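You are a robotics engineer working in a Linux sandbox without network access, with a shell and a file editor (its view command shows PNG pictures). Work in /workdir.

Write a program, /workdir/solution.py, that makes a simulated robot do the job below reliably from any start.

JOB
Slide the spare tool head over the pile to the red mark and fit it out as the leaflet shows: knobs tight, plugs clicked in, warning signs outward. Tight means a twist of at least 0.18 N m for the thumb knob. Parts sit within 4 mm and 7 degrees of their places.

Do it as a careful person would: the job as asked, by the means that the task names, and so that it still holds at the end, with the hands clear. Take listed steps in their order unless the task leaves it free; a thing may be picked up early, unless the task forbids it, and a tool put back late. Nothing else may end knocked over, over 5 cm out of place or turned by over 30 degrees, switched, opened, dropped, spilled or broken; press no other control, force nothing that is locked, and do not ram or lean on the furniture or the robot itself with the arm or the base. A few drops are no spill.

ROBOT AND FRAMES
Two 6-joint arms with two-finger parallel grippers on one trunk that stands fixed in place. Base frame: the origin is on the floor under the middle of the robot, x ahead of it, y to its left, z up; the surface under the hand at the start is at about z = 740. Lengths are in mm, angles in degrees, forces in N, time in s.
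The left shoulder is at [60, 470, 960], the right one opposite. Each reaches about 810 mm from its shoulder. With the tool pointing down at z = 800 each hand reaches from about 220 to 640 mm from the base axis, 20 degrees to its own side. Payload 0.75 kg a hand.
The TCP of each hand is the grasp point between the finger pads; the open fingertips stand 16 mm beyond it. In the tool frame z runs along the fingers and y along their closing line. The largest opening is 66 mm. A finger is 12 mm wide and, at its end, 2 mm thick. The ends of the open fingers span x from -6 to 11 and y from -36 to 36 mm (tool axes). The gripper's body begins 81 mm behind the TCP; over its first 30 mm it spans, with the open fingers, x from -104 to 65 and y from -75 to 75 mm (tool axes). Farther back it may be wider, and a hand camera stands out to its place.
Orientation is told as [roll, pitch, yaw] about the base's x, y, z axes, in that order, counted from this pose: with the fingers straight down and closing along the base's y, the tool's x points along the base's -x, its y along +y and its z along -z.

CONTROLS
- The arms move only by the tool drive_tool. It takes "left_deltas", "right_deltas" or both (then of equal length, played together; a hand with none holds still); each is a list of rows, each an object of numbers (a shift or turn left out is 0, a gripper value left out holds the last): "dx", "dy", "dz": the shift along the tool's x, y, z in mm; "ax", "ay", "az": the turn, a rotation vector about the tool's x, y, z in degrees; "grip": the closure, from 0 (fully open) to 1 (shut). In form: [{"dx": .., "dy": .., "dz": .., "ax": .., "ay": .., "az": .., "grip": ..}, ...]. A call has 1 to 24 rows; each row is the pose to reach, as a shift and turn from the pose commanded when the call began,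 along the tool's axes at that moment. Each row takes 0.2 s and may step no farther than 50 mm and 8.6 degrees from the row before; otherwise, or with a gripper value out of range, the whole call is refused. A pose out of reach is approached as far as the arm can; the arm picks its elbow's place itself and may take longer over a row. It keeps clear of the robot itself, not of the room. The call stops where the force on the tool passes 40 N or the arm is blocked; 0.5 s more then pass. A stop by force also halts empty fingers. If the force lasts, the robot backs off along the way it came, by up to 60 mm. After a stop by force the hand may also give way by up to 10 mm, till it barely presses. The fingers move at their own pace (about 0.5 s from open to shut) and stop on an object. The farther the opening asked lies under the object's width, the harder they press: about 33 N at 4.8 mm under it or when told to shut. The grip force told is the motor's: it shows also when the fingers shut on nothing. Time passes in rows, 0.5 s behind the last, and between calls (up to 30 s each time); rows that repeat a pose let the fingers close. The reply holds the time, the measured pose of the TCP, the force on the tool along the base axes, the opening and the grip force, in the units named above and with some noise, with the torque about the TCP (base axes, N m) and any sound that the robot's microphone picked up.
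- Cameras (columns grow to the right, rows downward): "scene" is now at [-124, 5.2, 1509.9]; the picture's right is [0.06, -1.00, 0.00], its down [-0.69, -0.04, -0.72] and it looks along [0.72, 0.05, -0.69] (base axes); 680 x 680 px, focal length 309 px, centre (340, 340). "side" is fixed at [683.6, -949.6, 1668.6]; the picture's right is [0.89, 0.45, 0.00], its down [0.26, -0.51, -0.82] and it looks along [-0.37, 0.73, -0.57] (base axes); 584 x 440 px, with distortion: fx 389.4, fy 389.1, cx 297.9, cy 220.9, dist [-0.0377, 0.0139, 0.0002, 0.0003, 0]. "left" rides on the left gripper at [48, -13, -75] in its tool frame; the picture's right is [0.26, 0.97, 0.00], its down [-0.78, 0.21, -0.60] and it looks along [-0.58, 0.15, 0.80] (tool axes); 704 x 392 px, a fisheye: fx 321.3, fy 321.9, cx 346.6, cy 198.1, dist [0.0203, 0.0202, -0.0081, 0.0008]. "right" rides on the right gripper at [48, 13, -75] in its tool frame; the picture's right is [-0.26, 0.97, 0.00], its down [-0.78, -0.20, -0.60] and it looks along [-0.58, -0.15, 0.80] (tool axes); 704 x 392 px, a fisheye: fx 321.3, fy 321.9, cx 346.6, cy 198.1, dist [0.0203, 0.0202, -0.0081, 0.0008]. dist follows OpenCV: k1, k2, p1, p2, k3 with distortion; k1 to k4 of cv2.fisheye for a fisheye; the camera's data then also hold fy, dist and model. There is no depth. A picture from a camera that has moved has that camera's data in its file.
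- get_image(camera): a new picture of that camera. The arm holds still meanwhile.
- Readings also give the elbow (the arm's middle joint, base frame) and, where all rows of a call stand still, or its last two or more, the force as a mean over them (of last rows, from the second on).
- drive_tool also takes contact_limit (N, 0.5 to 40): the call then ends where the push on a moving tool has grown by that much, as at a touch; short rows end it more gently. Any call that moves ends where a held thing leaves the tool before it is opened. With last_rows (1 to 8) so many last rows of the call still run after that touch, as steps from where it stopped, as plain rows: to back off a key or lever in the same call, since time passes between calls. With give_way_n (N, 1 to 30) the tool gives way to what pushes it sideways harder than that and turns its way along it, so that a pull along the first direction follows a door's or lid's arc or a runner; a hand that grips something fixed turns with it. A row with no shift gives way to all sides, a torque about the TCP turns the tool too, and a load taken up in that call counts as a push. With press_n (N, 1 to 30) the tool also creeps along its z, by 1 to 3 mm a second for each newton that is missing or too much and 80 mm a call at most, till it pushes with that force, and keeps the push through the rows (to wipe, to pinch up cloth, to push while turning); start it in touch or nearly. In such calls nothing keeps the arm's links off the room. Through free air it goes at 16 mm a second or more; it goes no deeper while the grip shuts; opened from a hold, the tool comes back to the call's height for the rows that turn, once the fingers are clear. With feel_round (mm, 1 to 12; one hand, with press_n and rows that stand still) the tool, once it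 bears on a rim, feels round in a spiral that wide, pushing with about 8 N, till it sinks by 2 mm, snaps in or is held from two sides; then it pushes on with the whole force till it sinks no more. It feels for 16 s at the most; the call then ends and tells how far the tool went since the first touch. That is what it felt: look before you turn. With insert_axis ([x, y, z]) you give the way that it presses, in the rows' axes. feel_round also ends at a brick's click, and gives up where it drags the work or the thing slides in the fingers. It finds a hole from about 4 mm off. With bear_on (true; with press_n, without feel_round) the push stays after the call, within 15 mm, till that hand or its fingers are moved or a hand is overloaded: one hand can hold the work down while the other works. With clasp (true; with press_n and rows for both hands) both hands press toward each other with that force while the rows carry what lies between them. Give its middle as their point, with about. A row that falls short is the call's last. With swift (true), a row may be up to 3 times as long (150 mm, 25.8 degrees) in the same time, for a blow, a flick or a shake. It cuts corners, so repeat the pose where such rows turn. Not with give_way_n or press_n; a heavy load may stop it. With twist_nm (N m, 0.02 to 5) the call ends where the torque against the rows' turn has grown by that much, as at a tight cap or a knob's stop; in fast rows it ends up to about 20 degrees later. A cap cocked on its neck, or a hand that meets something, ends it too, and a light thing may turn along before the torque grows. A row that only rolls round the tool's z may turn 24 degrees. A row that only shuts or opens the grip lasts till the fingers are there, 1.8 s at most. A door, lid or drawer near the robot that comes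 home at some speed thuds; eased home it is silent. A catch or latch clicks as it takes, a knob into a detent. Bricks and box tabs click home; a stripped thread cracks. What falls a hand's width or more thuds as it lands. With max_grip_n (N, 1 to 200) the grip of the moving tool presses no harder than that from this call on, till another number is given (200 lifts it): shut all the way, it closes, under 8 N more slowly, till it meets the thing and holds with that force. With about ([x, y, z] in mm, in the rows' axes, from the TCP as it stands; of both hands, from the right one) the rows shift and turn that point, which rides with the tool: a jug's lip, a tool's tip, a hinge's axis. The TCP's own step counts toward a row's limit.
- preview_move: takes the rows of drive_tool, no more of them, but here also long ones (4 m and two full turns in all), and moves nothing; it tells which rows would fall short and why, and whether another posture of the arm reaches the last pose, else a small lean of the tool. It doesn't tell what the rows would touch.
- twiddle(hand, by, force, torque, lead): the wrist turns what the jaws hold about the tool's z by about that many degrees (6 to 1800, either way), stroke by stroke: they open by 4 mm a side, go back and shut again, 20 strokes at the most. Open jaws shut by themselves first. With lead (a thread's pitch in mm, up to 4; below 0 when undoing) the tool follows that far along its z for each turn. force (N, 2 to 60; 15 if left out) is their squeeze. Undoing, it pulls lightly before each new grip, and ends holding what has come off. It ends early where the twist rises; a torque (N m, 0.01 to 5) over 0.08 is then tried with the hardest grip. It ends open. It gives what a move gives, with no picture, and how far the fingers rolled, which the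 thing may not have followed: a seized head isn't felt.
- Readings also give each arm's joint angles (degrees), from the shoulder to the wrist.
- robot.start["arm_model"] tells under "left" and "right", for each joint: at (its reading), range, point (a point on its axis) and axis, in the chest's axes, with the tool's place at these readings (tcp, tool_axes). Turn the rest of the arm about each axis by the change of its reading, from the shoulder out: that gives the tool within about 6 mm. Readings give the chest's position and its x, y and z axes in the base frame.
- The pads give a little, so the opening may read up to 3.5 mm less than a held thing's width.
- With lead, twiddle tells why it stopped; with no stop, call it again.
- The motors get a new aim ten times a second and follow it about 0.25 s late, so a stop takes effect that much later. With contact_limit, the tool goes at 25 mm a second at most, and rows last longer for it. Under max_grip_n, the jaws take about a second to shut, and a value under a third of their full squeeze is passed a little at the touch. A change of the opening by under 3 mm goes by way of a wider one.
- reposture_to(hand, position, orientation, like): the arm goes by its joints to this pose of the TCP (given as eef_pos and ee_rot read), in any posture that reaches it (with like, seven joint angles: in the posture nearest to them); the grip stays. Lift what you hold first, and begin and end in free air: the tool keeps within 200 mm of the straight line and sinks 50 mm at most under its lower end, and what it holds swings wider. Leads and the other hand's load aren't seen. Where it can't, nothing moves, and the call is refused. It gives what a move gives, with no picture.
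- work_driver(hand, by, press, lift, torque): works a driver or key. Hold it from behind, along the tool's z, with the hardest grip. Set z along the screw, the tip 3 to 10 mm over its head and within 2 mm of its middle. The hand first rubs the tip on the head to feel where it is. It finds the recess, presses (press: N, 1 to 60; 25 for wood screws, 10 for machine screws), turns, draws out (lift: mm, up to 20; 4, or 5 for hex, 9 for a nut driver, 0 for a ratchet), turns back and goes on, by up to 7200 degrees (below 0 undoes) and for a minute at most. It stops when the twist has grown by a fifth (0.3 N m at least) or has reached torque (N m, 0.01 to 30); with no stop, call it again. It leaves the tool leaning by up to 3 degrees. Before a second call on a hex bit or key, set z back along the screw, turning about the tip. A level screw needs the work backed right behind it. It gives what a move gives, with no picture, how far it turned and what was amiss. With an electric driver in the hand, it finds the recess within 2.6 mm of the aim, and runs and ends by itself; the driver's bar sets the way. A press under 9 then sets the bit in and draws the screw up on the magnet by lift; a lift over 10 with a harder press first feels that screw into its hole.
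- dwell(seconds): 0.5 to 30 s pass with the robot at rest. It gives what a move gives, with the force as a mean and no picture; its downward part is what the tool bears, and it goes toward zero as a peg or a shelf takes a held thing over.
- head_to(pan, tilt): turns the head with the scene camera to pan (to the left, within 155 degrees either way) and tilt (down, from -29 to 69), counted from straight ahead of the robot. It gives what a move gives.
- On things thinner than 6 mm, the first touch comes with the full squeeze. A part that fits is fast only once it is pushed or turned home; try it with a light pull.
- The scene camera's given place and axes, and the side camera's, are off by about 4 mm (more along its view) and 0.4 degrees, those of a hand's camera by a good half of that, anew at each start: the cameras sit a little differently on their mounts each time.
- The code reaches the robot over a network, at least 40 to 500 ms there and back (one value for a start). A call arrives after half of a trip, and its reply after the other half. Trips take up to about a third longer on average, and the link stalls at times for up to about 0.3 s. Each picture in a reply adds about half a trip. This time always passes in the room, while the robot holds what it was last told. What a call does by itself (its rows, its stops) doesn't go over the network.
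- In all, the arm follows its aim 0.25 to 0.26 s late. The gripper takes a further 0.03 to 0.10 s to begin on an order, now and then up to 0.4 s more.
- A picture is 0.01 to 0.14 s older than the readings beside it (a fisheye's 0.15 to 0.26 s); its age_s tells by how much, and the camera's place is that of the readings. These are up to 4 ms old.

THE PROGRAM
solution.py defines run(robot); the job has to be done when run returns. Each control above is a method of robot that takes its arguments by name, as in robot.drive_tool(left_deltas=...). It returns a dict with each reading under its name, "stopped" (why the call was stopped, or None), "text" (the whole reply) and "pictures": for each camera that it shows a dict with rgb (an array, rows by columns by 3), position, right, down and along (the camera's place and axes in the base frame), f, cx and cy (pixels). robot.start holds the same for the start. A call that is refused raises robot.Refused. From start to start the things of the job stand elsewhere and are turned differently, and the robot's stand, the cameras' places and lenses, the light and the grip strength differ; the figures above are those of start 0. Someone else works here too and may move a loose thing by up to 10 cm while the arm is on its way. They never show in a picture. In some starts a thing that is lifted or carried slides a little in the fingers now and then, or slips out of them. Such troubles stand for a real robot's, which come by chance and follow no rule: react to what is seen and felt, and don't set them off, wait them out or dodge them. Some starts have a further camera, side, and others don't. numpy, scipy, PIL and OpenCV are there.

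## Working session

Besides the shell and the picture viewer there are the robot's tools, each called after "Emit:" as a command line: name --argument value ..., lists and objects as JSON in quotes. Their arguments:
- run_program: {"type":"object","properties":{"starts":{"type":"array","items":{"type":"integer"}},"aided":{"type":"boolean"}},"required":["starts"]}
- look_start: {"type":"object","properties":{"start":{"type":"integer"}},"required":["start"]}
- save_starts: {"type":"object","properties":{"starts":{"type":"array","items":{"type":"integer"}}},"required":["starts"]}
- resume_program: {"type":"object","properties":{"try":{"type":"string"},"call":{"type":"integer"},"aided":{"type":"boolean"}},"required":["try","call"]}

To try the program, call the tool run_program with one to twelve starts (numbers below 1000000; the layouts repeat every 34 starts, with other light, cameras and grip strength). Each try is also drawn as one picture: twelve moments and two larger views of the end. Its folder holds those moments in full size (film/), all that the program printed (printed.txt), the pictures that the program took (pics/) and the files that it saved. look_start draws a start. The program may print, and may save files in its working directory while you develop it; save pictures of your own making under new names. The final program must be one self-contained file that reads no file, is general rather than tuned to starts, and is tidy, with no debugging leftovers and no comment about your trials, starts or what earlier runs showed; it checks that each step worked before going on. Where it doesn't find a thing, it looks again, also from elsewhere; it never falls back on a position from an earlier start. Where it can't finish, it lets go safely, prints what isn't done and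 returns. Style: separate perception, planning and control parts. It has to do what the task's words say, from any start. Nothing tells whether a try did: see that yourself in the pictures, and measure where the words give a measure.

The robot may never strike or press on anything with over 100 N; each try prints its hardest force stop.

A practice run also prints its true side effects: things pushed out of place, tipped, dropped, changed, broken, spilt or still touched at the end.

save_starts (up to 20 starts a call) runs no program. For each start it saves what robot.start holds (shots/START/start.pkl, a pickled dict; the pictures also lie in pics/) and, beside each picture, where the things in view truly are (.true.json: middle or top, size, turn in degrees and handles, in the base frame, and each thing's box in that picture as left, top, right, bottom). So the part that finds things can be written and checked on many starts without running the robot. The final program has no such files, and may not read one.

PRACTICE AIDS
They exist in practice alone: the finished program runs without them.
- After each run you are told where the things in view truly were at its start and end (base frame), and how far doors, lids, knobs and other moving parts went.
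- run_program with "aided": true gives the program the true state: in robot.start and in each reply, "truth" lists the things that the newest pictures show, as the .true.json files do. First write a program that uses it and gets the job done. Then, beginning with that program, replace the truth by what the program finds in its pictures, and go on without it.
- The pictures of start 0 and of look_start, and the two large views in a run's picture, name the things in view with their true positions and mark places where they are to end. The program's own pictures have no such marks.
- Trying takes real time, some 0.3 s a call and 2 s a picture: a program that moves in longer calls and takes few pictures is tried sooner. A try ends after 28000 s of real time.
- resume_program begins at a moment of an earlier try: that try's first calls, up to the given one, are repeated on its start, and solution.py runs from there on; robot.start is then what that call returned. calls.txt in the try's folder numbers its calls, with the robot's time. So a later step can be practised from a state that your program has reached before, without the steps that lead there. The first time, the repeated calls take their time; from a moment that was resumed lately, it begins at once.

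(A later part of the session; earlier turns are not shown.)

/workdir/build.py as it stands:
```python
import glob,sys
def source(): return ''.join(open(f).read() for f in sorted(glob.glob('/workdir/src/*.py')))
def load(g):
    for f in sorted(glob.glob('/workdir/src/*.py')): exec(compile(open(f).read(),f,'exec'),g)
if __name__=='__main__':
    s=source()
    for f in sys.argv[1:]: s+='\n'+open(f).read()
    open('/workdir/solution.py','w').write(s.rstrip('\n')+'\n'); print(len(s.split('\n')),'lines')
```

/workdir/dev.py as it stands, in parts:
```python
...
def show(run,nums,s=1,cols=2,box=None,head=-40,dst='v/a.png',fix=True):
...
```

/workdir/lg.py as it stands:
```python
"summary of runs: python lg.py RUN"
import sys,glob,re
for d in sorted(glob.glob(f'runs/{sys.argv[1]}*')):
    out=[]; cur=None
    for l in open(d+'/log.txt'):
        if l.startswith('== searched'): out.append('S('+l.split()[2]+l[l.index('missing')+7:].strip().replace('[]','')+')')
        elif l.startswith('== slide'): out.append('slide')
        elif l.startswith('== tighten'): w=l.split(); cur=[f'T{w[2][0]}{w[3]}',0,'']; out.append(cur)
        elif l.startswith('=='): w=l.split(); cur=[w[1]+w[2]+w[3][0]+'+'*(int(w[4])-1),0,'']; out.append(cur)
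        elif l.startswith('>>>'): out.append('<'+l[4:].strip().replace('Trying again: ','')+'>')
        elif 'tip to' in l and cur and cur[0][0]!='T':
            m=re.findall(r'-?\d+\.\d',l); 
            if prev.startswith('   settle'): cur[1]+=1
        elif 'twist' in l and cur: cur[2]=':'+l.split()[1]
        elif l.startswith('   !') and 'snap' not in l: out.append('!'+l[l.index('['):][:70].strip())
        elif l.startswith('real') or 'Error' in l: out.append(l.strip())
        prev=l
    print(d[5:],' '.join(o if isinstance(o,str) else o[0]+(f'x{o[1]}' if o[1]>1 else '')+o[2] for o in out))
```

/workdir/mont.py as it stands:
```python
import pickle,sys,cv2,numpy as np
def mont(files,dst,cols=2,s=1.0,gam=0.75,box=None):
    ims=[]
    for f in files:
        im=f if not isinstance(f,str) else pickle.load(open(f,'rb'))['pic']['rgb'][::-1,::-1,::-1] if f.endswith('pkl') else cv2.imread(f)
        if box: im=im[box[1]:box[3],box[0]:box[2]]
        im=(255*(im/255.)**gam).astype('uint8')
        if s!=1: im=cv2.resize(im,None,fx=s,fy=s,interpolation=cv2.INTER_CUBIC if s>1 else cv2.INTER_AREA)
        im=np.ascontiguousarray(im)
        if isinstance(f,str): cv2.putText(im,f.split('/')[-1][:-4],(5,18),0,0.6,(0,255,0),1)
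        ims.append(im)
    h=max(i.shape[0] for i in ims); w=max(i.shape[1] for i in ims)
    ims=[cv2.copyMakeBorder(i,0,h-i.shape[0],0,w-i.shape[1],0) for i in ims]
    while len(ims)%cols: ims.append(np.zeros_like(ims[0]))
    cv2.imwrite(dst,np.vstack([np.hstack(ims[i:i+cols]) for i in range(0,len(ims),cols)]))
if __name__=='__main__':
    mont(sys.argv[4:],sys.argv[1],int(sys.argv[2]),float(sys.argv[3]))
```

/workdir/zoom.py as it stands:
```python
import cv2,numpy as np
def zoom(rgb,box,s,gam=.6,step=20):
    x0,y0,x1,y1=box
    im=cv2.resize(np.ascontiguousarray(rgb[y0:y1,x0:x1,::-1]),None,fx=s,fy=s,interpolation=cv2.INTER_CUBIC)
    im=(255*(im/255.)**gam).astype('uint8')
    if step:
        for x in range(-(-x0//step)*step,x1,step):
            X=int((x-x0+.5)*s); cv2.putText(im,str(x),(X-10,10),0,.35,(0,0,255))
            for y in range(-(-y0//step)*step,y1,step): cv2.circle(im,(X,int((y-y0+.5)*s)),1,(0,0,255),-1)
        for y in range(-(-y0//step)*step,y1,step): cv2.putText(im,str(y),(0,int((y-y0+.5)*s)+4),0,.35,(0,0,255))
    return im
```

Emit:
run_program --starts '[0,4,7,11,12,19]' --aided true

```text
start 0: the program ran to its end; ended at 366 s after 207 calls; force stops 0; side effects: none; picture: runs/037_start0/film.png
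truly, at the start (base frame, mm): lifting sucker middle [757.0, 316.0, 777.0], turned -130.0 degrees; forwarding sucker middle [457.0, 593.0, 777.0], turned -115.0 degrees; sheet separator middle [640.0, -42.0, 774.0], turned 159.0 degrees; rear guide middle [495.0, -190.0, 777.0], turned -90.0 degrees; lifting sucker middle [618.0, 409.0, 777.0], turned 89.0 degrees; forwarding sucker middle [429.0, 327.0, 777.0], turned -104.0 degrees; sheet separator middle [332.0, -364.0, 774.0], turned 14.0 degrees; rear guide middle [495.0, -280.0, 777.0], turned -90.0 degrees; sucker guard middle [565.0, -235.0, 764.0], turned -90.0 degrees; blower nozzle middle [340.0, 171.0, 763.0], turned -76.0 degrees; thumb knob middle [672.0, -200.0, 754.0], turned -36.0 degrees; blower nozzle middle [648.0, 225.0, 763.0], turned 153.0 degrees; thumb knob middle [322.0, -118.0, 754.0], turned 168.0 degrees; vacuum valve middle [353.0, 83.0, 761.0], turned 22.0 degrees; spare tool head middle [489.0, 121.0, 836.0], slid to 0.0 (shut 0.0, open 40.0)
truly, at the end (base frame, mm): lifting sucker middle [757.0, 316.0, 777.0], turned -130.0 degrees; forwarding sucker middle [457.0, 593.0, 777.0], turned -115.0 degrees; sheet separator middle [415.0, -5.0, 809.0], turned -90.0 degrees; rear guide middle [495.0, -190.0, 777.0], turned -90.0 degrees; lifting sucker middle [618.0, 409.0, 777.0], turned 89.0 degrees; forwarding sucker middle [429.0, 327.0, 777.0], turned -104.0 degrees; sheet separator middle [332.0, -364.0, 774.0], turned 14.0 degrees; rear guide middle [495.0, -280.0, 777.0], turned -90.0 degrees; sucker guard middle [455.0, 81.0, 864.0], turned -90.0 degrees; blower nozzle middle [340.0, 171.0, 763.0], turned -76.0 degrees; thumb knob middle [672.0, -200.0, 754.0], turned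 -36.0 degrees; blower nozzle middle [648.0, 225.0, 763.0], turned 153.0 degrees; thumb knob middle [322.0, -118.0, 754.0], turned 168.0 degrees; vacuum valve middle [353.0, 83.0, 761.0], turned 22.0 degrees
truly, parts that move: spare tool head slides from 0 (shut) to 40 (open) mm: 0 at the start, 0 to 40.2 on the way, 40.1 at the end
Not done: 2 x thumb knob not fitted; 2 x lifting sucker not fitted; 2 x forwarding sucker not fitted; 1 x vacuum valve not fitted; 2 x blower nozzle not fitted; 2 x rear guide not fitted.

start 4: the program ran to its end; ended at 381 s after 228 calls; force stops 0; side effects: none; picture: runs/037_start4/film.png
truly, at the start (base frame, mm): lifting sucker middle [325.0, 169.0, 777.0], turned 121.0 degrees; forwarding sucker middle [659.0, 39.0, 777.0], turned 74.0 degrees; sheet separator middle [422.0, -469.0, 774.0], turned 170.0 degrees; rear guide middle [545.0, -340.0, 777.0], turned -90.0 degrees; lifting sucker middle [366.0, 325.0, 777.0], turned 28.0 degrees; forwarding sucker middle [670.0, 148.0, 777.0], turned -146.0 degrees; sheet separator middle [450.0, -267.0, 774.0], turned -22.0 degrees; rear guide middle [545.0, -430.0, 777.0], turned -90.0 degrees; sucker guard middle [615.0, -385.0, 764.0], turned -90.0 degrees; blower nozzle middle [376.0, 122.0, 763.0], turned 40.0 degrees; thumb knob middle [516.0, -578.0, 754.0], turned -115.0 degrees; blower nozzle middle [401.0, 161.0, 763.0], turned 145.0 degrees; thumb knob middle [379.0, -306.0, 754.0], turned 89.0 degrees; vacuum valve middle [450.0, 179.0, 761.0], turned 6.0 degrees; spare tool head middle [539.0, -29.0, 836.0], slid to 0.0 (shut 0.0, open 40.0)
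truly, at the end (base frame, mm): lifting sucker middle [325.0, 169.0, 777.0], turned 121.0 degrees; forwarding sucker middle [659.0, 39.0, 777.0], turned 74.0 degrees; sheet separator middle [465.0, 15.0, 809.0], turned -90.0 degrees; rear guide middle [545.0, -340.0, 777.0], turned -90.0 degrees; lifting sucker middle [366.0, 325.0, 777.0], turned 28.0 degrees; forwarding sucker middle [670.0, 148.0, 777.0], turned -146.0 degrees; sheet separator middle [465.0, -157.0, 809.0], turned -90.0 degrees; rear guide middle [545.0, -430.0, 777.0], turned -90.0 degrees; sucker guard middle [504.0, -71.0, 864.0], turned -90.0 degrees; blower nozzle middle [376.0, 122.0, 763.0], turned 40.0 degrees; thumb knob middle [516.0, -578.0, 754.0], turned -115.0 degrees; blower nozzle middle [401.0, 161.0, 763.0], turned 145.0 degrees; thumb knob middle [379.0, -306.0, 754.0], turned 89.0 degrees; vacuum valve middle [450.0, 179.0, 761.0], turned 6.0 degrees
truly, parts that move: spare tool head slides from 0 (shut) to 40 (open) mm: 0 at the start, 0 to 40 on the way, 40 at the end
Trying again: the sucker guard sits badly.
Not done: 2 x thumb knob not fitted; 2 x lifting sucker not fitted; 2 x forwarding sucker not fitted; 1 x vacuum valve not fitted; 2 x blower nozzle not fitted; 2 x rear guide not fitted.

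start 7: the program ran to its end; ended at 1027 s after 526 calls; force stops 0; side effects: none; picture: runs/037_start7/film.png
truly, at the start (base frame, mm): lifting sucker middle [489.0, 215.0, 777.0], turned -39.0 degrees; forwarding sucker middle [696.0, 164.0, 777.0], turned 0.0 degrees; sheet separator middle [680.0, -130.0, 774.0], turned 73.0 degrees; rear guide middle [545.0, -290.0, 777.0], turned -90.0 degrees; lifting sucker middle [655.0, 328.0, 777.0], turned -130.0 degrees; forwarding sucker middle [388.0, 65.0, 777.0], turned 170.0 degrees; sheet separator middle [477.0, -479.0, 774.0], turned 169.0 degrees; rear guide middle [545.0, -380.0, 777.0], turned -90.0 degrees; sucker guard middle [615.0, -335.0, 764.0], turned -90.0 degrees; blower nozzle middle [663.0, 425.0, 763.0], turned -41.0 degrees; thumb knob middle [699.0, -195.0, 754.0], turned 16.0 degrees; blower nozzle middle [441.0, 96.0, 763.0], turned 53.0 degrees; thumb knob middle [471.0, -272.0, 754.0], turned 70.0 degrees; vacuum valve middle [390.0, 378.0, 761.0], turned -33.0 degrees; spare tool head middle [539.0, 21.0, 836.0], slid to 0.0 (shut 0.0, open 40.0)
truly, at the end (base frame, mm): lifting sucker middle [489.0, 215.0, 777.0], turned -39.0 degrees; forwarding sucker middle [696.0, 164.0, 777.0], turned 0.0 degrees; sheet separator middle [465.0, -107.0, 809.0], turned -90.0 degrees; rear guide middle [545.0, -290.0, 777.0], turned -90.0 degrees; lifting sucker middle [655.0, 328.0, 777.0], turned -130.0 degrees; forwarding sucker middle [388.0, 65.0, 777.0], turned 170.0 degrees; sheet separator middle [477.0, -479.0, 774.0], turned 169.0 degrees; rear guide middle [545.0, -380.0, 777.0], turned -90.0 degrees; sucker guard middle [418.0, -202.0, 742.0], turned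 -64.0 degrees; blower nozzle middle [663.0, 425.0, 763.0], turned -41.0 degrees; thumb knob middle [388.0, -50.0, 754.0], turned -64.0 degrees; blower nozzle middle [441.0, 96.0, 763.0], turned 53.0 degrees; thumb knob middle [471.0, -272.0, 754.0], turned 70.0 degrees; vacuum valve middle [390.0, 378.0, 761.0], turned -33.0 degrees
truly, parts that move: spare tool head slides from 0 (shut) to 40 (open) mm: 0 at the start, 0 to 40.3 on the way, 40.3 at the end
Trying again: the sheet separator was missed by the fingers.
Trying again: the sucker guard is not where it was.
Trying again: the sucker guard is not where it was.
Trying again: the sucker guard is not where it was.
Trying again: the sucker guard is not where it was.
Trying again: the sucker guard is not where it was.
Trying again: the sucker guard is not where it was.
Trying again: the sucker guard is not where it was.
Trying again: the sucker guard is not where it was.
Trying again: the sucker guard was missed by the fingers.
Trying again: the sucker guard is not where it was.
Trying again: the sucker guard is not where it was.
Trying again: the sucker guard is not where it was.
Trying again: the sucker guard is not where it was.
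Trying again: the sucker guard is not where it was.
Trying again: the sucker guard is not where it was.
Trying again: the sucker guard is not where it was.
Trying again: the sucker guard is not where it was.
Trying again: the sucker guard is not where it was.
Trying again: the sucker guard is not where it was.
Trying again: the sucker guard is not where it was.
Trying again: the sucker guard is not where it was.
Trying again: the sucker guard is not where it was.
Trying again: the sucker guard is not where it was.
Trying again: the sucker guard is not where it was.
Trying again: the sucker guard is not where it was.
Trying again: the sucker guard is not where it was.
Not done: 2 x thumb knob not fitted; 2 x lifting sucker not fitted; 2 x forwarding sucker not fitted; 1 x vacuum valve not fitted; 2 x blower nozzle not fitted; 1 x sucker guard not fitted; 2 x rear guide not fitted.

start 11: the program ran to its end; ended at 289 s after 125 calls; force stops 0; side effects: none; picture: runs/037_start11/film.png
truly, at the start (base frame, mm): lifting sucker middle [434.0, 166.0, 777.0], turned -51.0 degrees; forwarding sucker middle [421.0, 265.0, 777.0], turned 34.0 degrees; sheet separator middle [418.0, 2.0, 774.0], turned -51.0 degrees; rear guide middle [595.0, -240.0, 777.0], turned -90.0 degrees; lifting sucker middle [739.0, 266.0, 777.0], turned 140.0 degrees; forwarding sucker middle [622.0, 498.0, 777.0], turned -127.0 degrees; sheet separator middle [452.0, -328.0, 774.0], turned -72.0 degrees; rear guide middle [595.0, -330.0, 777.0], turned -90.0 degrees; sucker guard middle [665.0, -285.0, 764.0], turned -90.0 degrees; blower nozzle middle [750.0, 507.0, 763.0], turned -124.0 degrees; thumb knob middle [474.0, -189.0, 754.0], turned -96.0 degrees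; blower nozzle middle [730.0, 169.0, 763.0], turned 168.0 degrees; thumb knob middle [545.0, -348.0, 754.0], turned -160.0 degrees; vacuum valve middle [587.0, 263.0, 761.0], turned -146.0 degrees; spare tool head middle [589.0, 71.0, 836.0], slid to 0.0 (shut 0.0, open 40.0)
truly, at the end (base frame, mm): lifting sucker middle [434.0, 166.0, 777.0], turned -51.0 degrees; forwarding sucker middle [421.0, 265.0, 777.0], turned 34.0 degrees; sheet separator middle [418.0, 2.0, 774.0], turned -51.0 degrees; rear guide middle [595.0, -240.0, 777.0], turned -90.0 degrees; lifting sucker middle [415.0, -125.0, 777.0], turned 100.0 degrees; forwarding sucker middle [622.0, 498.0, 777.0], turned -127.0 degrees; sheet separator middle [452.0, -328.0, 774.0], turned -72.0 degrees; rear guide middle [595.0, -330.0, 777.0], turned -90.0 degrees; sucker guard middle [399.0, 88.0, 742.0], turned -130.0 degrees; blower nozzle middle [750.0, 507.0, 763.0], turned -124.0 degrees; thumb knob middle [474.0, -189.0, 754.0], turned -96.0 degrees; blower nozzle middle [730.0, 169.0, 763.0], turned 168.0 degrees; thumb knob middle [545.0, -348.0, 754.0], turned -160.0 degrees; vacuum valve middle [587.0, 263.0, 761.0], turned -146.0 degrees
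truly, parts that move: spare tool head slides from 0 (shut) to 40 (open) mm: 0 at the start, 0 to 39.9 on the way, 39.9 at the end
Trying again: the sucker guard is not where it was.
Not done: 2 x sheet separator not fitted; 2 x thumb knob not fitted; 2 x lifting sucker not fitted; 2 x forwarding sucker not fitted; 1 x vacuum valve not fitted; 1 x blower nozzle not fitted; 1 x sucker guard not fitted; 2 x rear guide not fitted.

start 12: the program ran to its end; ended at 469 s after 192 calls; force stops 0; side effects: none; picture: runs/037_start12/film.png
truly, at the start (base frame, mm): lifting sucker middle [407.0, 382.0, 777.0], turned 27.0 degrees; forwarding sucker middle [713.0, 109.0, 777.0], turned 45.0 degrees; rear guide middle [595.0, -240.0, 777.0], turned -90.0 degrees; lifting sucker middle [532.0, 486.0, 777.0], turned -18.0 degrees; forwarding sucker middle [387.0, -25.0, 777.0], turned -13.0 degrees; sheet separator middle [413.0, -278.0, 774.0], turned -61.0 degrees; rear guide middle [595.0, -330.0, 777.0], turned -90.0 degrees; sucker guard middle [665.0, -285.0, 764.0], turned -90.0 degrees; blower nozzle middle [450.0, 524.0, 763.0], turned -61.0 degrees; thumb knob middle [449.0, -440.0, 754.0], turned 36.0 degrees; blower nozzle middle [421.0, 298.0, 763.0], turned -128.0 degrees; thumb knob middle [430.0, -110.0, 754.0], turned -173.0 degrees; vacuum valve middle [740.0, 262.0, 761.0], turned -15.0 degrees; spare tool head middle [589.0, 71.0, 836.0], slid to 0.0 (shut 0.0, open 40.0)
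truly, at the end (base frame, mm): lifting sucker middle [407.0, 382.0, 777.0], turned 27.0 degrees; forwarding sucker middle [713.0, 109.0, 777.0], turned 45.0 degrees; sheet separator middle [657.0, -468.0, 774.0], turned -137.0 degrees; rear guide middle [595.0, -240.0, 777.0], turned -90.0 degrees; lifting sucker middle [532.0, 486.0, 777.0], turned -18.0 degrees; forwarding sucker middle [387.0, -25.0, 777.0], turned -13.0 degrees; sheet separator middle [413.0, -278.0, 774.0], turned -61.0 degrees; rear guide middle [595.0, -330.0, 777.0], turned -90.0 degrees; sucker guard middle [416.0, 27.0, 742.0], turned -175.0 degrees; blower nozzle middle [450.0, 524.0, 763.0], turned -61.0 degrees; thumb knob middle [449.0, -440.0, 754.0], turned 36.0 degrees; blower nozzle middle [421.0, 298.0, 763.0], turned -128.0 degrees; thumb knob middle [430.0, -110.0, 754.0], turned -173.0 degrees; vacuum valve middle [439.0, 120.0, 761.0], turned 71.0 degrees
truly, parts that move: spare tool head slides from 0 (shut) to 40 (open) mm: 0 at the start, 0 to 39 on the way, 39 at the end
Trying again: the sucker guard slipped out of the left hand.
Trying again: the sucker guard is not where it was.
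Trying again: the sucker guard is not where it was.
Trying again: the sucker guard is not where it was.
Not done: 2 x sheet separator not fitted; 2 x thumb knob not fitted; 2 x lifting sucker not fitted; 1 x forwarding sucker not fitted; 1 x vacuum valve not fitted; 2 x blower nozzle not fitted; 1 x sucker guard not fitted; 2 x rear guide not fitted.

start 19: the program ran to its end; ended at 467 s after 313 calls; force stops 0; side effects: none; picture: runs/037_start19/film.png
truly, at the start (base frame, mm): lifting sucker middle [335.0, -117.0, 777.0], turned 171.0 degrees; forwarding sucker middle [501.0, 128.0, 777.0], turned -165.0 degrees; sheet separator middle [621.0, -290.0, 774.0], turned 33.0 degrees; rear guide middle [495.0, -390.0, 777.0], turned -90.0 degrees; lifting sucker middle [291.0, 129.0, 777.0], turned -151.0 degrees; forwarding sucker middle [667.0, 134.0, 777.0], turned 47.0 degrees; sheet separator middle [368.0, -393.0, 774.0], turned -172.0 degrees; rear guide middle [495.0, -480.0, 777.0], turned -90.0 degrees; sucker guard middle [565.0, -435.0, 764.0], turned -90.0 degrees; blower nozzle middle [591.0, 368.0, 763.0], turned 117.0 degrees; thumb knob middle [354.0, -267.0, 754.0], turned 179.0 degrees; blower nozzle middle [281.0, 322.0, 763.0], turned 96.0 degrees; thumb knob middle [457.0, -606.0, 754.0], turned 148.0 degrees; vacuum valve middle [290.0, 230.0, 761.0], turned 141.0 degrees; spare tool head middle [489.0, -79.0, 836.0], slid to 0.0 (shut 0.0, open 40.0)
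truly, at the end (base frame, mm): lifting sucker middle [335.0, -117.0, 777.0], turned 171.0 degrees; forwarding sucker middle [501.0, 128.0, 777.0], turned -165.0 degrees; sheet separator middle [415.0, -19.0, 809.0], turned -90.0 degrees; rear guide middle [495.0, -390.0, 777.0], turned -90.0 degrees; lifting sucker middle [291.0, 129.0, 777.0], turned -151.0 degrees; forwarding sucker middle [667.0, 134.0, 777.0], turned 47.0 degrees; sheet separator middle [415.0, -190.0, 809.0], turned -90.0 degrees; rear guide middle [495.0, -480.0, 777.0], turned -90.0 degrees; sucker guard middle [454.0, -104.0, 864.0], turned 90.0 degrees; blower nozzle middle [591.0, 368.0, 763.0], turned 117.0 degrees; thumb knob middle [354.0, -267.0, 754.0], turned 179.0 degrees; blower nozzle middle [281.0, 322.0, 763.0], turned 96.0 degrees; thumb knob middle [457.0, -606.0, 754.0], turned 148.0 degrees; vacuum valve middle [290.0, 230.0, 761.0], turned 141.0 degrees
truly, parts that move: spare tool head slides from 0 (shut) to 40 (open) mm: 0 at the start, 0 to 40.2 on the way, 24.5 at the end
Not done: 2 x thumb knob not fitted; 2 x lifting sucker not fitted; 2 x forwarding sucker not fitted; 1 x vacuum valve not fitted; 2 x blower nozzle not fitted; 2 x rear guide not fitted.
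```

```bash
cd /workdir && python lg.py 037 | cut -c1-600; for s in 0 7; do echo; sed -n '/^hard/,$p' runs/037_start$s/log.txt | cut -c1-170 | head -62; done
```

```text
037_start0 S(26) slide sgFr sweep0r S(3) ss0r+ ss0l sg0l <Not done: 2 x thumb knob not fitted; 2 x lifting sucker not fitted; 2 x forwarding sucker not fitted; 1 x vacuum valve not fitted; 2 x blower nozzle not fitted; 2 x rear guide not fitted.> real time 288 robot 366.3 MB 322 cpu 48
037_start11 S(26) slide lsFl+ sgFr+ sgFl <the sucker guard is not where it was.> S(3) <Not done: 2 x sheet separator not fitted; 2 x thumb knob not fitted; 2 x lifting sucker not fitted; 2 x forwarding sucker not fitted; 1 x vacuum valve not fitted; 1 x blower nozzle not fitted; 1 x sucker guard not fitted; 2 x rear guide not fitted.> real time 252 robot 289.0 MB 312 cpu 68
037_start12 S(35) slide vvFl+ sgFr+ sgFl sweep0l !['stopped in row 1 (left hand): the held thing left the tool; the comm <the sucker guard slipped out of the left hand.> S(3) sgFl <the sucker guard is not where it was.> S(3) sgFl <the sucker guard is not where it was.> S(3) sgFr+ <the sucker guard is not where it was.> S(3) <Not done: 2 x sheet separator not fitted; 2 x thumb knob not fitted; 2 x lifting sucker not fitted; 1 x forwarding sucker not fitted; 1 x vacuum valve not fitted; 2 x blower nozzle not fitted; 1 x sucker guard not fitted; 2 x rear guide not fitted.> real time 385 robot 469
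037_start19 S(26) slide ss0r ss1r sg0rx14 <Not done: 2 x thumb knob not fitted; 2 x lifting sucker not fitted; 2 x forwarding sucker not fitted; 1 x vacuum valve not fitted; 2 x blower nozzle not fitted; 2 x rear guide not fitted.> real time 375 robot 466.5 MB 354 cpu 39
037_start4 S(47['fs']) slide ss0r ss1r sg0r <the sucker guard sits badly.> sg0r <Not done: 2 x thumb knob not fitted; 2 x lifting sucker not fitted; 2 x forwarding sucker not fitted; 1 x vacuum valve not fitted; 2 x blower nozzle not fitted; 2 x rear guide not fitted.> real time 330 robot 381.4 MB 480 cpu 73
037_start7 S(26) slide tkFr sgFr sweep0r S(3) ss0r <the sheet separator was missed by the fingers.> S(3) ss0r+ ss0r square0r sg0r <the sucker guard is not where it was.> S(3) sg0r+ <the sucker guard is not where it was.> S(3) sg0r <the sucker guard is not where it was.> S(3) sg0r+ <the sucker guard is not where it was.> S(3) sg0r+ <the sucker guard is not where it was.> S(3) sg0r <the sucker guard is not where it was.> S(3) sg0r <the sucker guard is not where it was.> S(3) sg0r <the sucker guard is not where it was.> S(3) sg0r <the sucker guard was missed by the fingers.> S(3) sg0r+ <the sucke

hard ['ss']
== sg F right 1 g 132 35/-90 45/-4 cost 12.9 t 132.7
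   [27] pre [-0.5 -0.6 0.0 0.0 0.0 -0.1] 0.93 45 cam None
   [28] pre [-0.2 0.8 0.0 0.0 0.0 0.2] 0.95 35 cam None
   squeeze 5 4.8
   squeeze 8 3.6
   squeeze 12 3.4
   squeeze 18 3.1
   [29] held [0.8 -0.2 -1.2 -1.0 0.3 0.5] 0.9 54 cam None w 2.9
== sweep 0 right 1 t 179.2
   [30] held [-0.2 0.0 0.3 0.2 -1.1 -0.3] 0.89 55 cam None w 2.7
   [31] held [0.4 0.2 -1.4 0.0 4.4 0.6] 0.81 52 cam None w 2.7
   [32] sweep [0.1 0.6 0.5 0.2 0.1 0.3] [154.3 -127.9 53.1] low 6.1 [26.6, 19.9, -6.1]
   TRUTH sheet separator [ 145. -175.   32.]
   [33] sweep [-0.8 2.9 2.3 0.6 -0.3 0.4] [153.6 -160.5 54.8] low 5.8 [24.8, 21.2, -3.3]
   TRUTH sheet separator [ 148. -205.   32.]
   [34] sweep [0.1 1.9 2.4 0.2 -0.2 0.2] [154.4 -193.6 54.8] low 5.8 [22.4, 17.3, -4.7]
   [35] sweep [-0.0 2.7 2.2 0.6 0.1 0.2] [152.4 -229.1 55.3] low 6.0 [20.7, 16.9, -4.3]
   TRUTH sheet separator [ 154. -253.   32.]
   [36] sweep [0.3 -0.5 2.2 0.2 0.0 0.3] [152.3 -232.4 55.4] low 6.1 [-18.3, -15.1, 3.1]
   [37] sweep [0.1 0.5 -3.0 -0.1 0.3 -0.1] [152.2 -232.0 130.7] low 81.4 [-0.1, -2.4, -9.1]
   [38] held [-0.2 0.1 -0.3 0.5 -0.4 0.0] 0.77 52 cam None w 2.9
   [39] held [-0.8 -0.3 0.5 0.1 -5.1 -0.7] 0.65 53 cam 0.72 w 2.7
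   [40] held [-0.3 -0.0 0.4 0.0 -1.3 -0.3] 0.45 56 cam 0.69 w 2.7
   [41] held [-0.4 -0.0 -0.0 -0.2 0.4 -0.1] 0.44 56 cam 0.71 w 2.7
   TRUTH sucker guard [-133. -147.   22.]
== searched 3 44 257.6 rg[5 -310 0] rg[6 -401 0] sg[-126 -162 0] bn[-150 50 0] bn[158 104 0] vv[-137 -38 0] fs[-61 208 0] fs[-32 474 0] ls[128 289 0] ls[269 196 0] tk[-16
== ss 0 right 2 g 31 40/7 40/140 cost 4.6 t 257.6
   [45] pre [-2.2 0.2 0.0 0.0 0.0 0.6] 0.68 118 cam None
   [46] pre [1.6 -0.1 0.0 0.0 0.0 0.6] 0.72 221 cam None
   squeeze 5 23.9
   [47] held [0.3 0.2 -0.8 -0.1 0.2 0.1] 0.78 195 cam None w 23.5
   [48] held [0.2 0.1 -0.4 0.2 0.2 0.1] 0.75 192 cam 0.66 w 23.5
== ss 0 left 1 g 8 20/-40 20/-0 cost 2.8 t 292.8
   TRUTH sheet separator [-196. -144.   32.]
   [49] pre [-0.0 0.7 0.0 0.0 -0.0 0.4] 0.85 224 cam (0.72, 344)
   [50] pre [-0.0 -0.1 0.0 0.0 -0.0 0.1] 0.86 256 cam (0.64, 267)
   squeeze 5 23.9
   [51] held [-3.5 0.1 -1.0 0.6 0.1 -0.0] 0.82 261 cam 0.68 w 23.5
   [52] held [0.0 -0.0 -0.2 0.1 -0.1 0.1] 0.7 261 cam 0.78 w 23.5
   settle [0.0 0.0 18.0] [-0.1 -0.2 -0.2]
   settle [0.0 0.0 18.0] [-0.2 -0.2 0.1]
   tip to [0.0 0.0 10.0] [-1.5 0.8 7.3] [2.3, -3.6, 4.2]
   [53] held [-0.0 -0.0 0.1 -0.2 -0.0 -0.1] 0.72 252 cam 0.72 w 23.5
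   TRUTH sheet separator [ -84. -119.   67.]
   [54] seated ss [2.3 0.8 1.0 -0.1 -2.7 0.0] z 35.7 0.76 241 cam 0.75
== sg 0 left 1 g 71 22/-94 20/-90 cost 2.2 t 325.9
   [55] pre [-0.4 9.8 0.0 0.0 -0.0 0.0] 0.83 143 cam (0.78, 142)
   [56] pre [-0.5 0.1 0.0 -0.0 0.0 -0.2] 0.82 190 cam None
   squeeze 5 3.6
   [57] held [-1.7 -0.4 -0.8 -0.2 -1.5 0.3] 0.85 103 cam 0.74 w 3.6
   [58] held [2.1 0.0 4.1 -2.7 6.2 -0.4] 0.42 113 cam 0.74 w 3.6
   [59] held [-0.3 -0.3 1.0 -2.5 1.1 0.6] 0.58 109 cam 0.74 w 3.6
   [60] held [0.0 -0.1 -0.2 -0.0 0.8 -0.1] 0.85 101 cam 0.77 w 3.6
   settle [0.0 0.0 16.9] [0.2 -0.1 -0.1]
   settle [0.0 0.0 16.9] [0.6 -0.3 0.5]
   tip to [0.0 0.0 8.9] [-1.3 0.2 7.3] [4.8, -2.9, 4.1]
   [61] held [-0.2 0.1 0.6 -0.0 -0.3 0.1] 0.85 101 cam 0.77 w 3.6
   tip to [-0.3 -0.7 0.0] [-0.6 -0.5 0.6] [5.2, -2.9, 8.0]
   TRUTH sucker guard [-45. -32. 121.]
   [62] seated sg [0.3 -0.1 12.7 1.2 -0.2 0.5] z 112.7 0.5 189 cam 0.7
   [63] seated sg [-0.6 0.8 0.6 -0.1 4.8 -0.4] z 100.6 0.78 156 cam 0.73

hard ['ss']
== tk F right 1 g 32 50/60 50/-20 cost 9.9 t 137.5
   [27] pre [0.4 1.1 0.0 0.0 0.0 0.0] 0.75 142 cam None
   [28] pre [0.0 -0.0 0.0 0.0 0.0 0.0] 0.82 139 cam None
   squeeze 5 29.4
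   [29] held [1.6 0.1 0.1 0.0 0.3 -0.2] 0.69 132 cam None w 28.3
   [30] held [0.3 -0.0 -0.0 -0.1 0.1 0.1] 0.77 130 cam 0.67 w 28.3
== sg F right 1 g 132 35/-90 45/-1 cost 12.7 t 203.0
   TRUTH thumb knob [-160.  -70.   14.]
   [31] pre [-0.7 -0.4 0.0 0.0 0.0 0.1] 0.93 40 cam None
   [32] pre [0.0 -0.2 0.0 0.0 0.0 -0.0] 0.92 32 cam None
   squeeze 5 3.6
   [33] held [2.1 0.1 -1.8 -0.7 4.9 0.9] 0.55 45 cam None w 2.9
== sweep 0 right 1 t 232.7
   [34] held [-0.4 0.1 -0.6 0.3 -3.2 -0.4] 0.87 45 cam None w 2.9
   [35] held [-0.0 0.1 -0.8 0.1 -1.8 -0.4] 0.91 46 cam None w 2.9
   [36] sweep [-0.1 0.0 -1.3 -0.1 0.0 -0.1] [152.5 -129.1 50.6] low 2.9 [25.7, 15.3, -5.6]
   TRUTH sheet separator [ 130. -178.   33.]
   [37] sweep [0.1 1.7 -2.0 0.4 0.2 -0.1] [149.2 -166.1 51.1] low 2.7 [-19.6, -14.7, 2.7]
   TRUTH sheet separator [ 130. -210.   34.]
   [38] sweep [-1.0 0.6 -2.0 0.4 0.2 0.2] [148.3 -199.0 51.2] low 2.8 [21.5, 13.0, -6.4]
   TRUTH sheet separator [ 130. -241.   33.]
   [39] sweep [-0.3 1.4 -1.7 0.3 0.0 -0.2] [148.8 -230.2 51.6] low 3.2 [15.8, 11.1, -7.3]
   TRUTH sheet separator [ 130. -256.   33.]
   [40] sweep [-0.5 -0.2 -1.9 0.3 0.3 -0.1] [148.2 -231.7 51.3] low 2.9 [-16.6, -9.6, 2.3]
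   [41] sweep [0.6 0.7 2.3 0.1 -0.4 -0.3] [150.0 -231.4 136.5] low 88.2 [11.4, 5.5, -4.9]
   [42] held [0.8 0.1 -0.6 0.1 0.9 0.3] 0.74 47 cam None w 2.9
   [43] held [0.7 0.2 -0.5 0.0 1.4 0.1] 0.84 44 cam 0.78 w 2.9
   [44] held [0.2 0.1 -0.4 0.1 -0.0 0.1] 0.78 44 cam 0.78 w 2.9
   TRUTH sucker guard [-129. -222.    2.]
== searched 3 47 310.8 rg[5 -310 0] rg[5 -400 0] sg[-120 -222 0] bn[123 406 0] bn[-99 76 0] vv[-150 358 0] fs[-152 46 0] fs[157 144 0] ls[-50 195 0] ls[116 308 0] tk[-70 
== ss 0 right 1 g 216 20/-92 0/90 cost 9.9 t 310.8
   [48] pre [-0.0 -0.2 0.0 0.0 0.0 0.2] 0.7 224 cam (0.52, 121)
   [49] pre [0.3 0.1 0.0 0.0 0.0 -0.2] 0.66 232 cam (0.61, 85)
   squeeze 5 0.0
>>> Trying again: the sheet separator was missed by the fingers.
   TRUTH sheet separator [ 157. -257.   33.]
== searched 3 52 350.0 rg[5 -310 0] rg[5 -400 0] sg[-120 -222 0] bn[123 406 0] bn[-99 76 0] vv[-150 358 0] fs[-152 46 0] fs[157 144 0] ls[-50 195 0] ls[116 308 0] tk[-70 
== ss 0 right 2 g 30 31/-8 30/140 cost 5.6 t 350.0
   [53] pre [-0.8 -0.1 0.0 0.0 0.0 -0.1] 0.75 138 cam None
   [54] pre [0.1 -0.1 0.0 0.0 0.0 0.1] 0.76 144 cam None
   squeeze 5 25.2
   squeeze 8 25.2
   squeeze 12 24.7
   squeeze 18 24.4
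   [55] held [-4.7 -0.4 0.7 1.6 -27.9 1.9] 0.41 121 cam None w 24.2
   [56] held [-2.2 0.9 -1.3 -0.9 -0.6 1.0] 0.76 138 cam None w 24.2
   [57] held [-2.0 1.2 -1.2 3.4 -0.6 -1.4] 0.76 137 cam None w 24.2
   [58] held [0.2 -0.1 -0.0 -0.2 -0.0 0.1] 0.73 136 cam 0.82 w 24.2
== ss 0 right 1 g 8 20/-40 20/-0 cost 2.7 t 390.0
   TRUTH sheet separator [-197. -135.   34.]
   [59] pre [-0.2 0.6 0.0 -0.0 -0.0 -0.1] 0.83 210 cam (0.69, 123)
   [60] pre [-0.1 -0.2 0.0 0.0 0.0 0.0] 0.84 252 cam (0.7, 102)
   squeeze 5 23.9
   [61] held [-1.2 0.3 -1.0 0.2 0.5 -0.0] 0.84 215 cam 0.74 w 23.7
   [62] held [0.2 0.1 -0.2 0.1 -0.2 0.0] 0.75 215 cam 0.79 w 23.7
   settle [0.0 0.0 18.0] [0.4 -0.4 0.1]
   settle [0.0 0.0 18.0] [-0.9 -0.2 -0.2]
   tip to [0.0 0.0 10.0] [0.2 -0.5 6.8] [1.6, 3.2, 3.7]
   [63] held [-0.1 -0.0 0.1 -0.2 0.0 -0.2] 0.79 203 cam 0.75 w 23.7
   TRUTH sheet separator [ -84. -124.   69.]
   [64] seated ss [1.1 -0.5 0.9 0.1 -1.8 -4.9] z 35.6 0.79 162 cam 0.76
```

```bash
cd /workdir && for s in 11 12; do echo; sed -n '/== sg/,$p' runs/037_start$s/log.txt | cut -c1-150 | head -32; done; grep searched runs/037_start4/log.txt | cut -c1-330; sed -n '/== sg/,$p' runs/037_start19/log.txt | cut -c1-150 | head -16; grep searched runs/037_start19/log.txt | cut -c1-130; python -c "
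from dev import *
ims=[]
for run,n in (('037_start7',[44]),('037_start11',[34,35]),('037_start12',[43,46,47]),('037_start0',[33,41])):
    show(run,n,fix=False,dst='v/t.png',cols=1); im=cv2.imread('v/t.png'); ims+=[im[i*392:(i+1)*392] for i in range(len(n))]
cv2.imwrite('v/a.png',np.vstack([np.hstack(ims[i:i+2]) for i in range(0,len(ims),2)]))
"
```

```text
== sg F right 2 g 9 32/84 30/50 cost 4.4 t 183.8
   TRUTH lifting sucker [-188. -196.   33.]
   [31] pre [-0.4 0.9 0.0 0.0 0.0 0.1] 0.87 101 cam (0.72, 63)
   [32] pre [0.1 0.5 0.0 0.0 0.0 0.2] 0.86 129 cam None
   squeeze 5 6.6
   squeeze 8 6.3
   squeeze 12 6.3
   squeeze 18 5.6
   [33] held [1.3 0.5 -1.6 0.2 -5.0 -0.2] 0.86 106 cam 0.69 w 2.8
   [34] held [7.7 -0.2 11.6 0.8 3.1 0.1] 0.26 120 cam 0.69 w 2.8
   [35] held [-3.9 -0.1 8.7 1.4 -16.6 0.7] 0.28 101 cam 0.69 w 2.8
   [36] held [0.0 -0.1 0.6 -0.0 -0.2 0.3] 0.86 106 cam 0.6 w 2.8
== sg F left 1 g 132 36/-123 50/11 cost 15.9 t 234.7
   TRUTH sucker guard [-204.   16.   -3.]
   [37] pre [-5.5 -1.2 0.0 0.0 -0.0 0.0] 0.23 134 cam (0.77, 362)
>>> Trying again: the sucker guard is not where it was.
== searched 3 40 271.0 rg[5 -310 0] rg[5 -400 0] bn[140 99 0] vv[-3 193 0] fs[-169 196 0] fs[33 429 0] ls[-156 96 0] ls[-175 -195 0] tk[-116 -259 0] t
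>>> Not done: 2 x sheet separator not fitted; 2 x thumb knob not fitted; 2 x lifting sucker not fitted; 2 x forwarding sucker not fitted; 1 x vacuum v
real time 252 robot 289.0 MB 312 cpu 68

== sg F right 2 g 72 32/84 30/-0 cost 4.7 t 247.4
   TRUTH vacuum valve [-156.   54.   19.]
   [42] pre [-0.0 1.1 0.0 0.0 0.0 -0.0] 0.59 58 cam (0.7, 69)
   [43] pre [0.3 0.4 0.0 0.0 0.0 0.1] 0.46 84 cam None
   squeeze 5 6.9
   squeeze 8 6.4
   squeeze 12 6.5
   squeeze 18 6.2
   [44] held [1.1 0.3 0.1 0.6 1.0 0.2] 0.97 69 cam 0.71 w 3.2
   [45] held [4.0 -0.1 10.5 -0.0 -2.5 -0.7] 0.35 71 cam 0.71 w 3.2
   [46] held [-8.5 -0.9 7.1 2.8 -15.7 0.6] 0.4 76 cam 0.71 w 3.2
   [47] held [-0.0 0.0 -0.7 -0.4 -1.3 0.0] 0.87 69 cam 0.75 w 3.2
== sg F left 1 g 128 35/180 45/5 cost 21.6 t 295.7
   TRUTH sucker guard [-182.  -29.   23.]
   [48] pre [-0.3 0.1 0.0 -0.0 0.0 -0.3] 0.59 101 cam (0.54, 79)
   [49] pre [-0.0 0.1 0.0 -0.0 0.0 -0.8] 0.56 64 cam None
   squeeze 5 3.6
   TRUTH sucker guard [-178.  -46.    1.]
   [50] held [6.3 -0.6 10.8 -0.6 -18.5 -0.1] 0.49 77 cam None w 4.3
== sweep 0 left 1 t 330.9
   ! left 333.4 ['stopped in row 1 (left hand): the held thing left the tool; the commanded pose is now the measured one']
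>>> Trying again: the sucker guard slipped out of the left hand.
   TRUTH sucker guard [-179.  -39.    1.]
== searched 3 53 349.9 rg[5 -310 0] rg[5 -400 0] bn[-140 454 0] bn[-169 228 0] vv[-151 52 0] ls[-58 416 0] ls[-184 314 0] tk[-160 -180 0] tk[-142 -510
== sg F left 1 g 132 40/75 45/5 cost 26.4 t 349.9
   [54] pre [0.7 -0.2 0.0 0.0 0.0 0.2] 0.16 93 cam (0.69, 206)
>>> Trying again: the sucker guard is not where it was.
== searched 3 57 386.7 rg[5 -310 0] rg[5 -400 0] bn[-140 454 0] bn[-169 228 0] vv[-151 52 0] ls[-58 416 0] ls[-184 314 0] tk[-160 -180 0] tk[-142 -510
== sg F left 1 g 132 40/77 45/5 cost 26.0 t 386.7
   [58] pre [0.8 0.1 0.0 0.0 0.0 -0.1] 0.21 94 cam (0.66, 221)
>>> Trying again: the sucker guard is not where it was.
== searched 3 61 424.4 rg[5 -310 0] rg[5 -400 0] bn[-140 454 0] bn[-169 228 0] vv[-151 52 0] ls[-58 416 0] ls[-184 314 0] tk[-160 -180 0] tk[-142 -510
== searched 47 47 231.5 rg[5 -310 0] rg[5 -400 0] sg[75 -356 0] bn[-164 152 0] bn[-139 191 0] vv[-90 209 0] fs[132 178 0] ls[-216 199 0] ls[-174 356 0] tk[-162 -276 0] tk[-26 -549 0] ss[-84 -220 0] ss[-123 -456 0] missing ['fs']
== sg 0 right 1 g 8 20/-90 20/90 cost 1.4 t 245.2
   [42] pre [0.4 0.4 0.0 0.0 0.0 -0.0] 0.59 117 cam None
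   [43] pre [0.2 -0.4 0.0 0.0 0.0 -0.1] 0.55 137 cam None
   squeeze 5 3.6
   [44] held [0.7 0.1 3.4 -2.1 3.5 0.7] 0.51 99 cam None w 2.9
   [45] held [0.2 0.2 -3.1 -0.6 -2.4 0.8] 0.46 98 cam 0.78 w 2.9
   [46] held [-0.5 0.3 -1.9 0.1 -1.7 -0.3] 0.45 98 cam 0.79 w 2.9
   [47] held [0.4 0.2 -0.9 0.2 0.3 -0.1] 0.45 97 cam 0.83 w 2.9
   settle [0.0 0.0 16.9] [0.3 0.4 0.0]
   settle [0.0 0.0 16.9] [0.6 0.4 0.1]
   tip to [0.0 0.0 8.9] [1.7 1.5 15.8] [6.8, 2.7, 17.8]
   [48] held [0.2 0.0 -0.2 -1.3 0.4 0.5] 0.47 98 cam 0.81 w 2.9
   tip to [0.0 0.0 17.9] [-0.8 -0.5 16.6] [-13.1, -8.6, 0.0]
   tip to [0.0 0.0 24.9] [-0.9 -2.1 21.2] [-12.5, -9.3, -2.8]
   [49] held [-0.1 0.1 -0.5 1.3 -0.2 -0.4] 0.43 95 cam 0.8 w 2.9
   settle [0.0 0.0 16.9] [0.9 0.4 0.2]
== searched 26 26 122.4 rg[5 -310 0] rg[5 -401 0] sg[75 -356 0] bn[-210 403 0] bn[100 448 0] vv[-200 310 0] fs[12 208 0] fs[178 21
```

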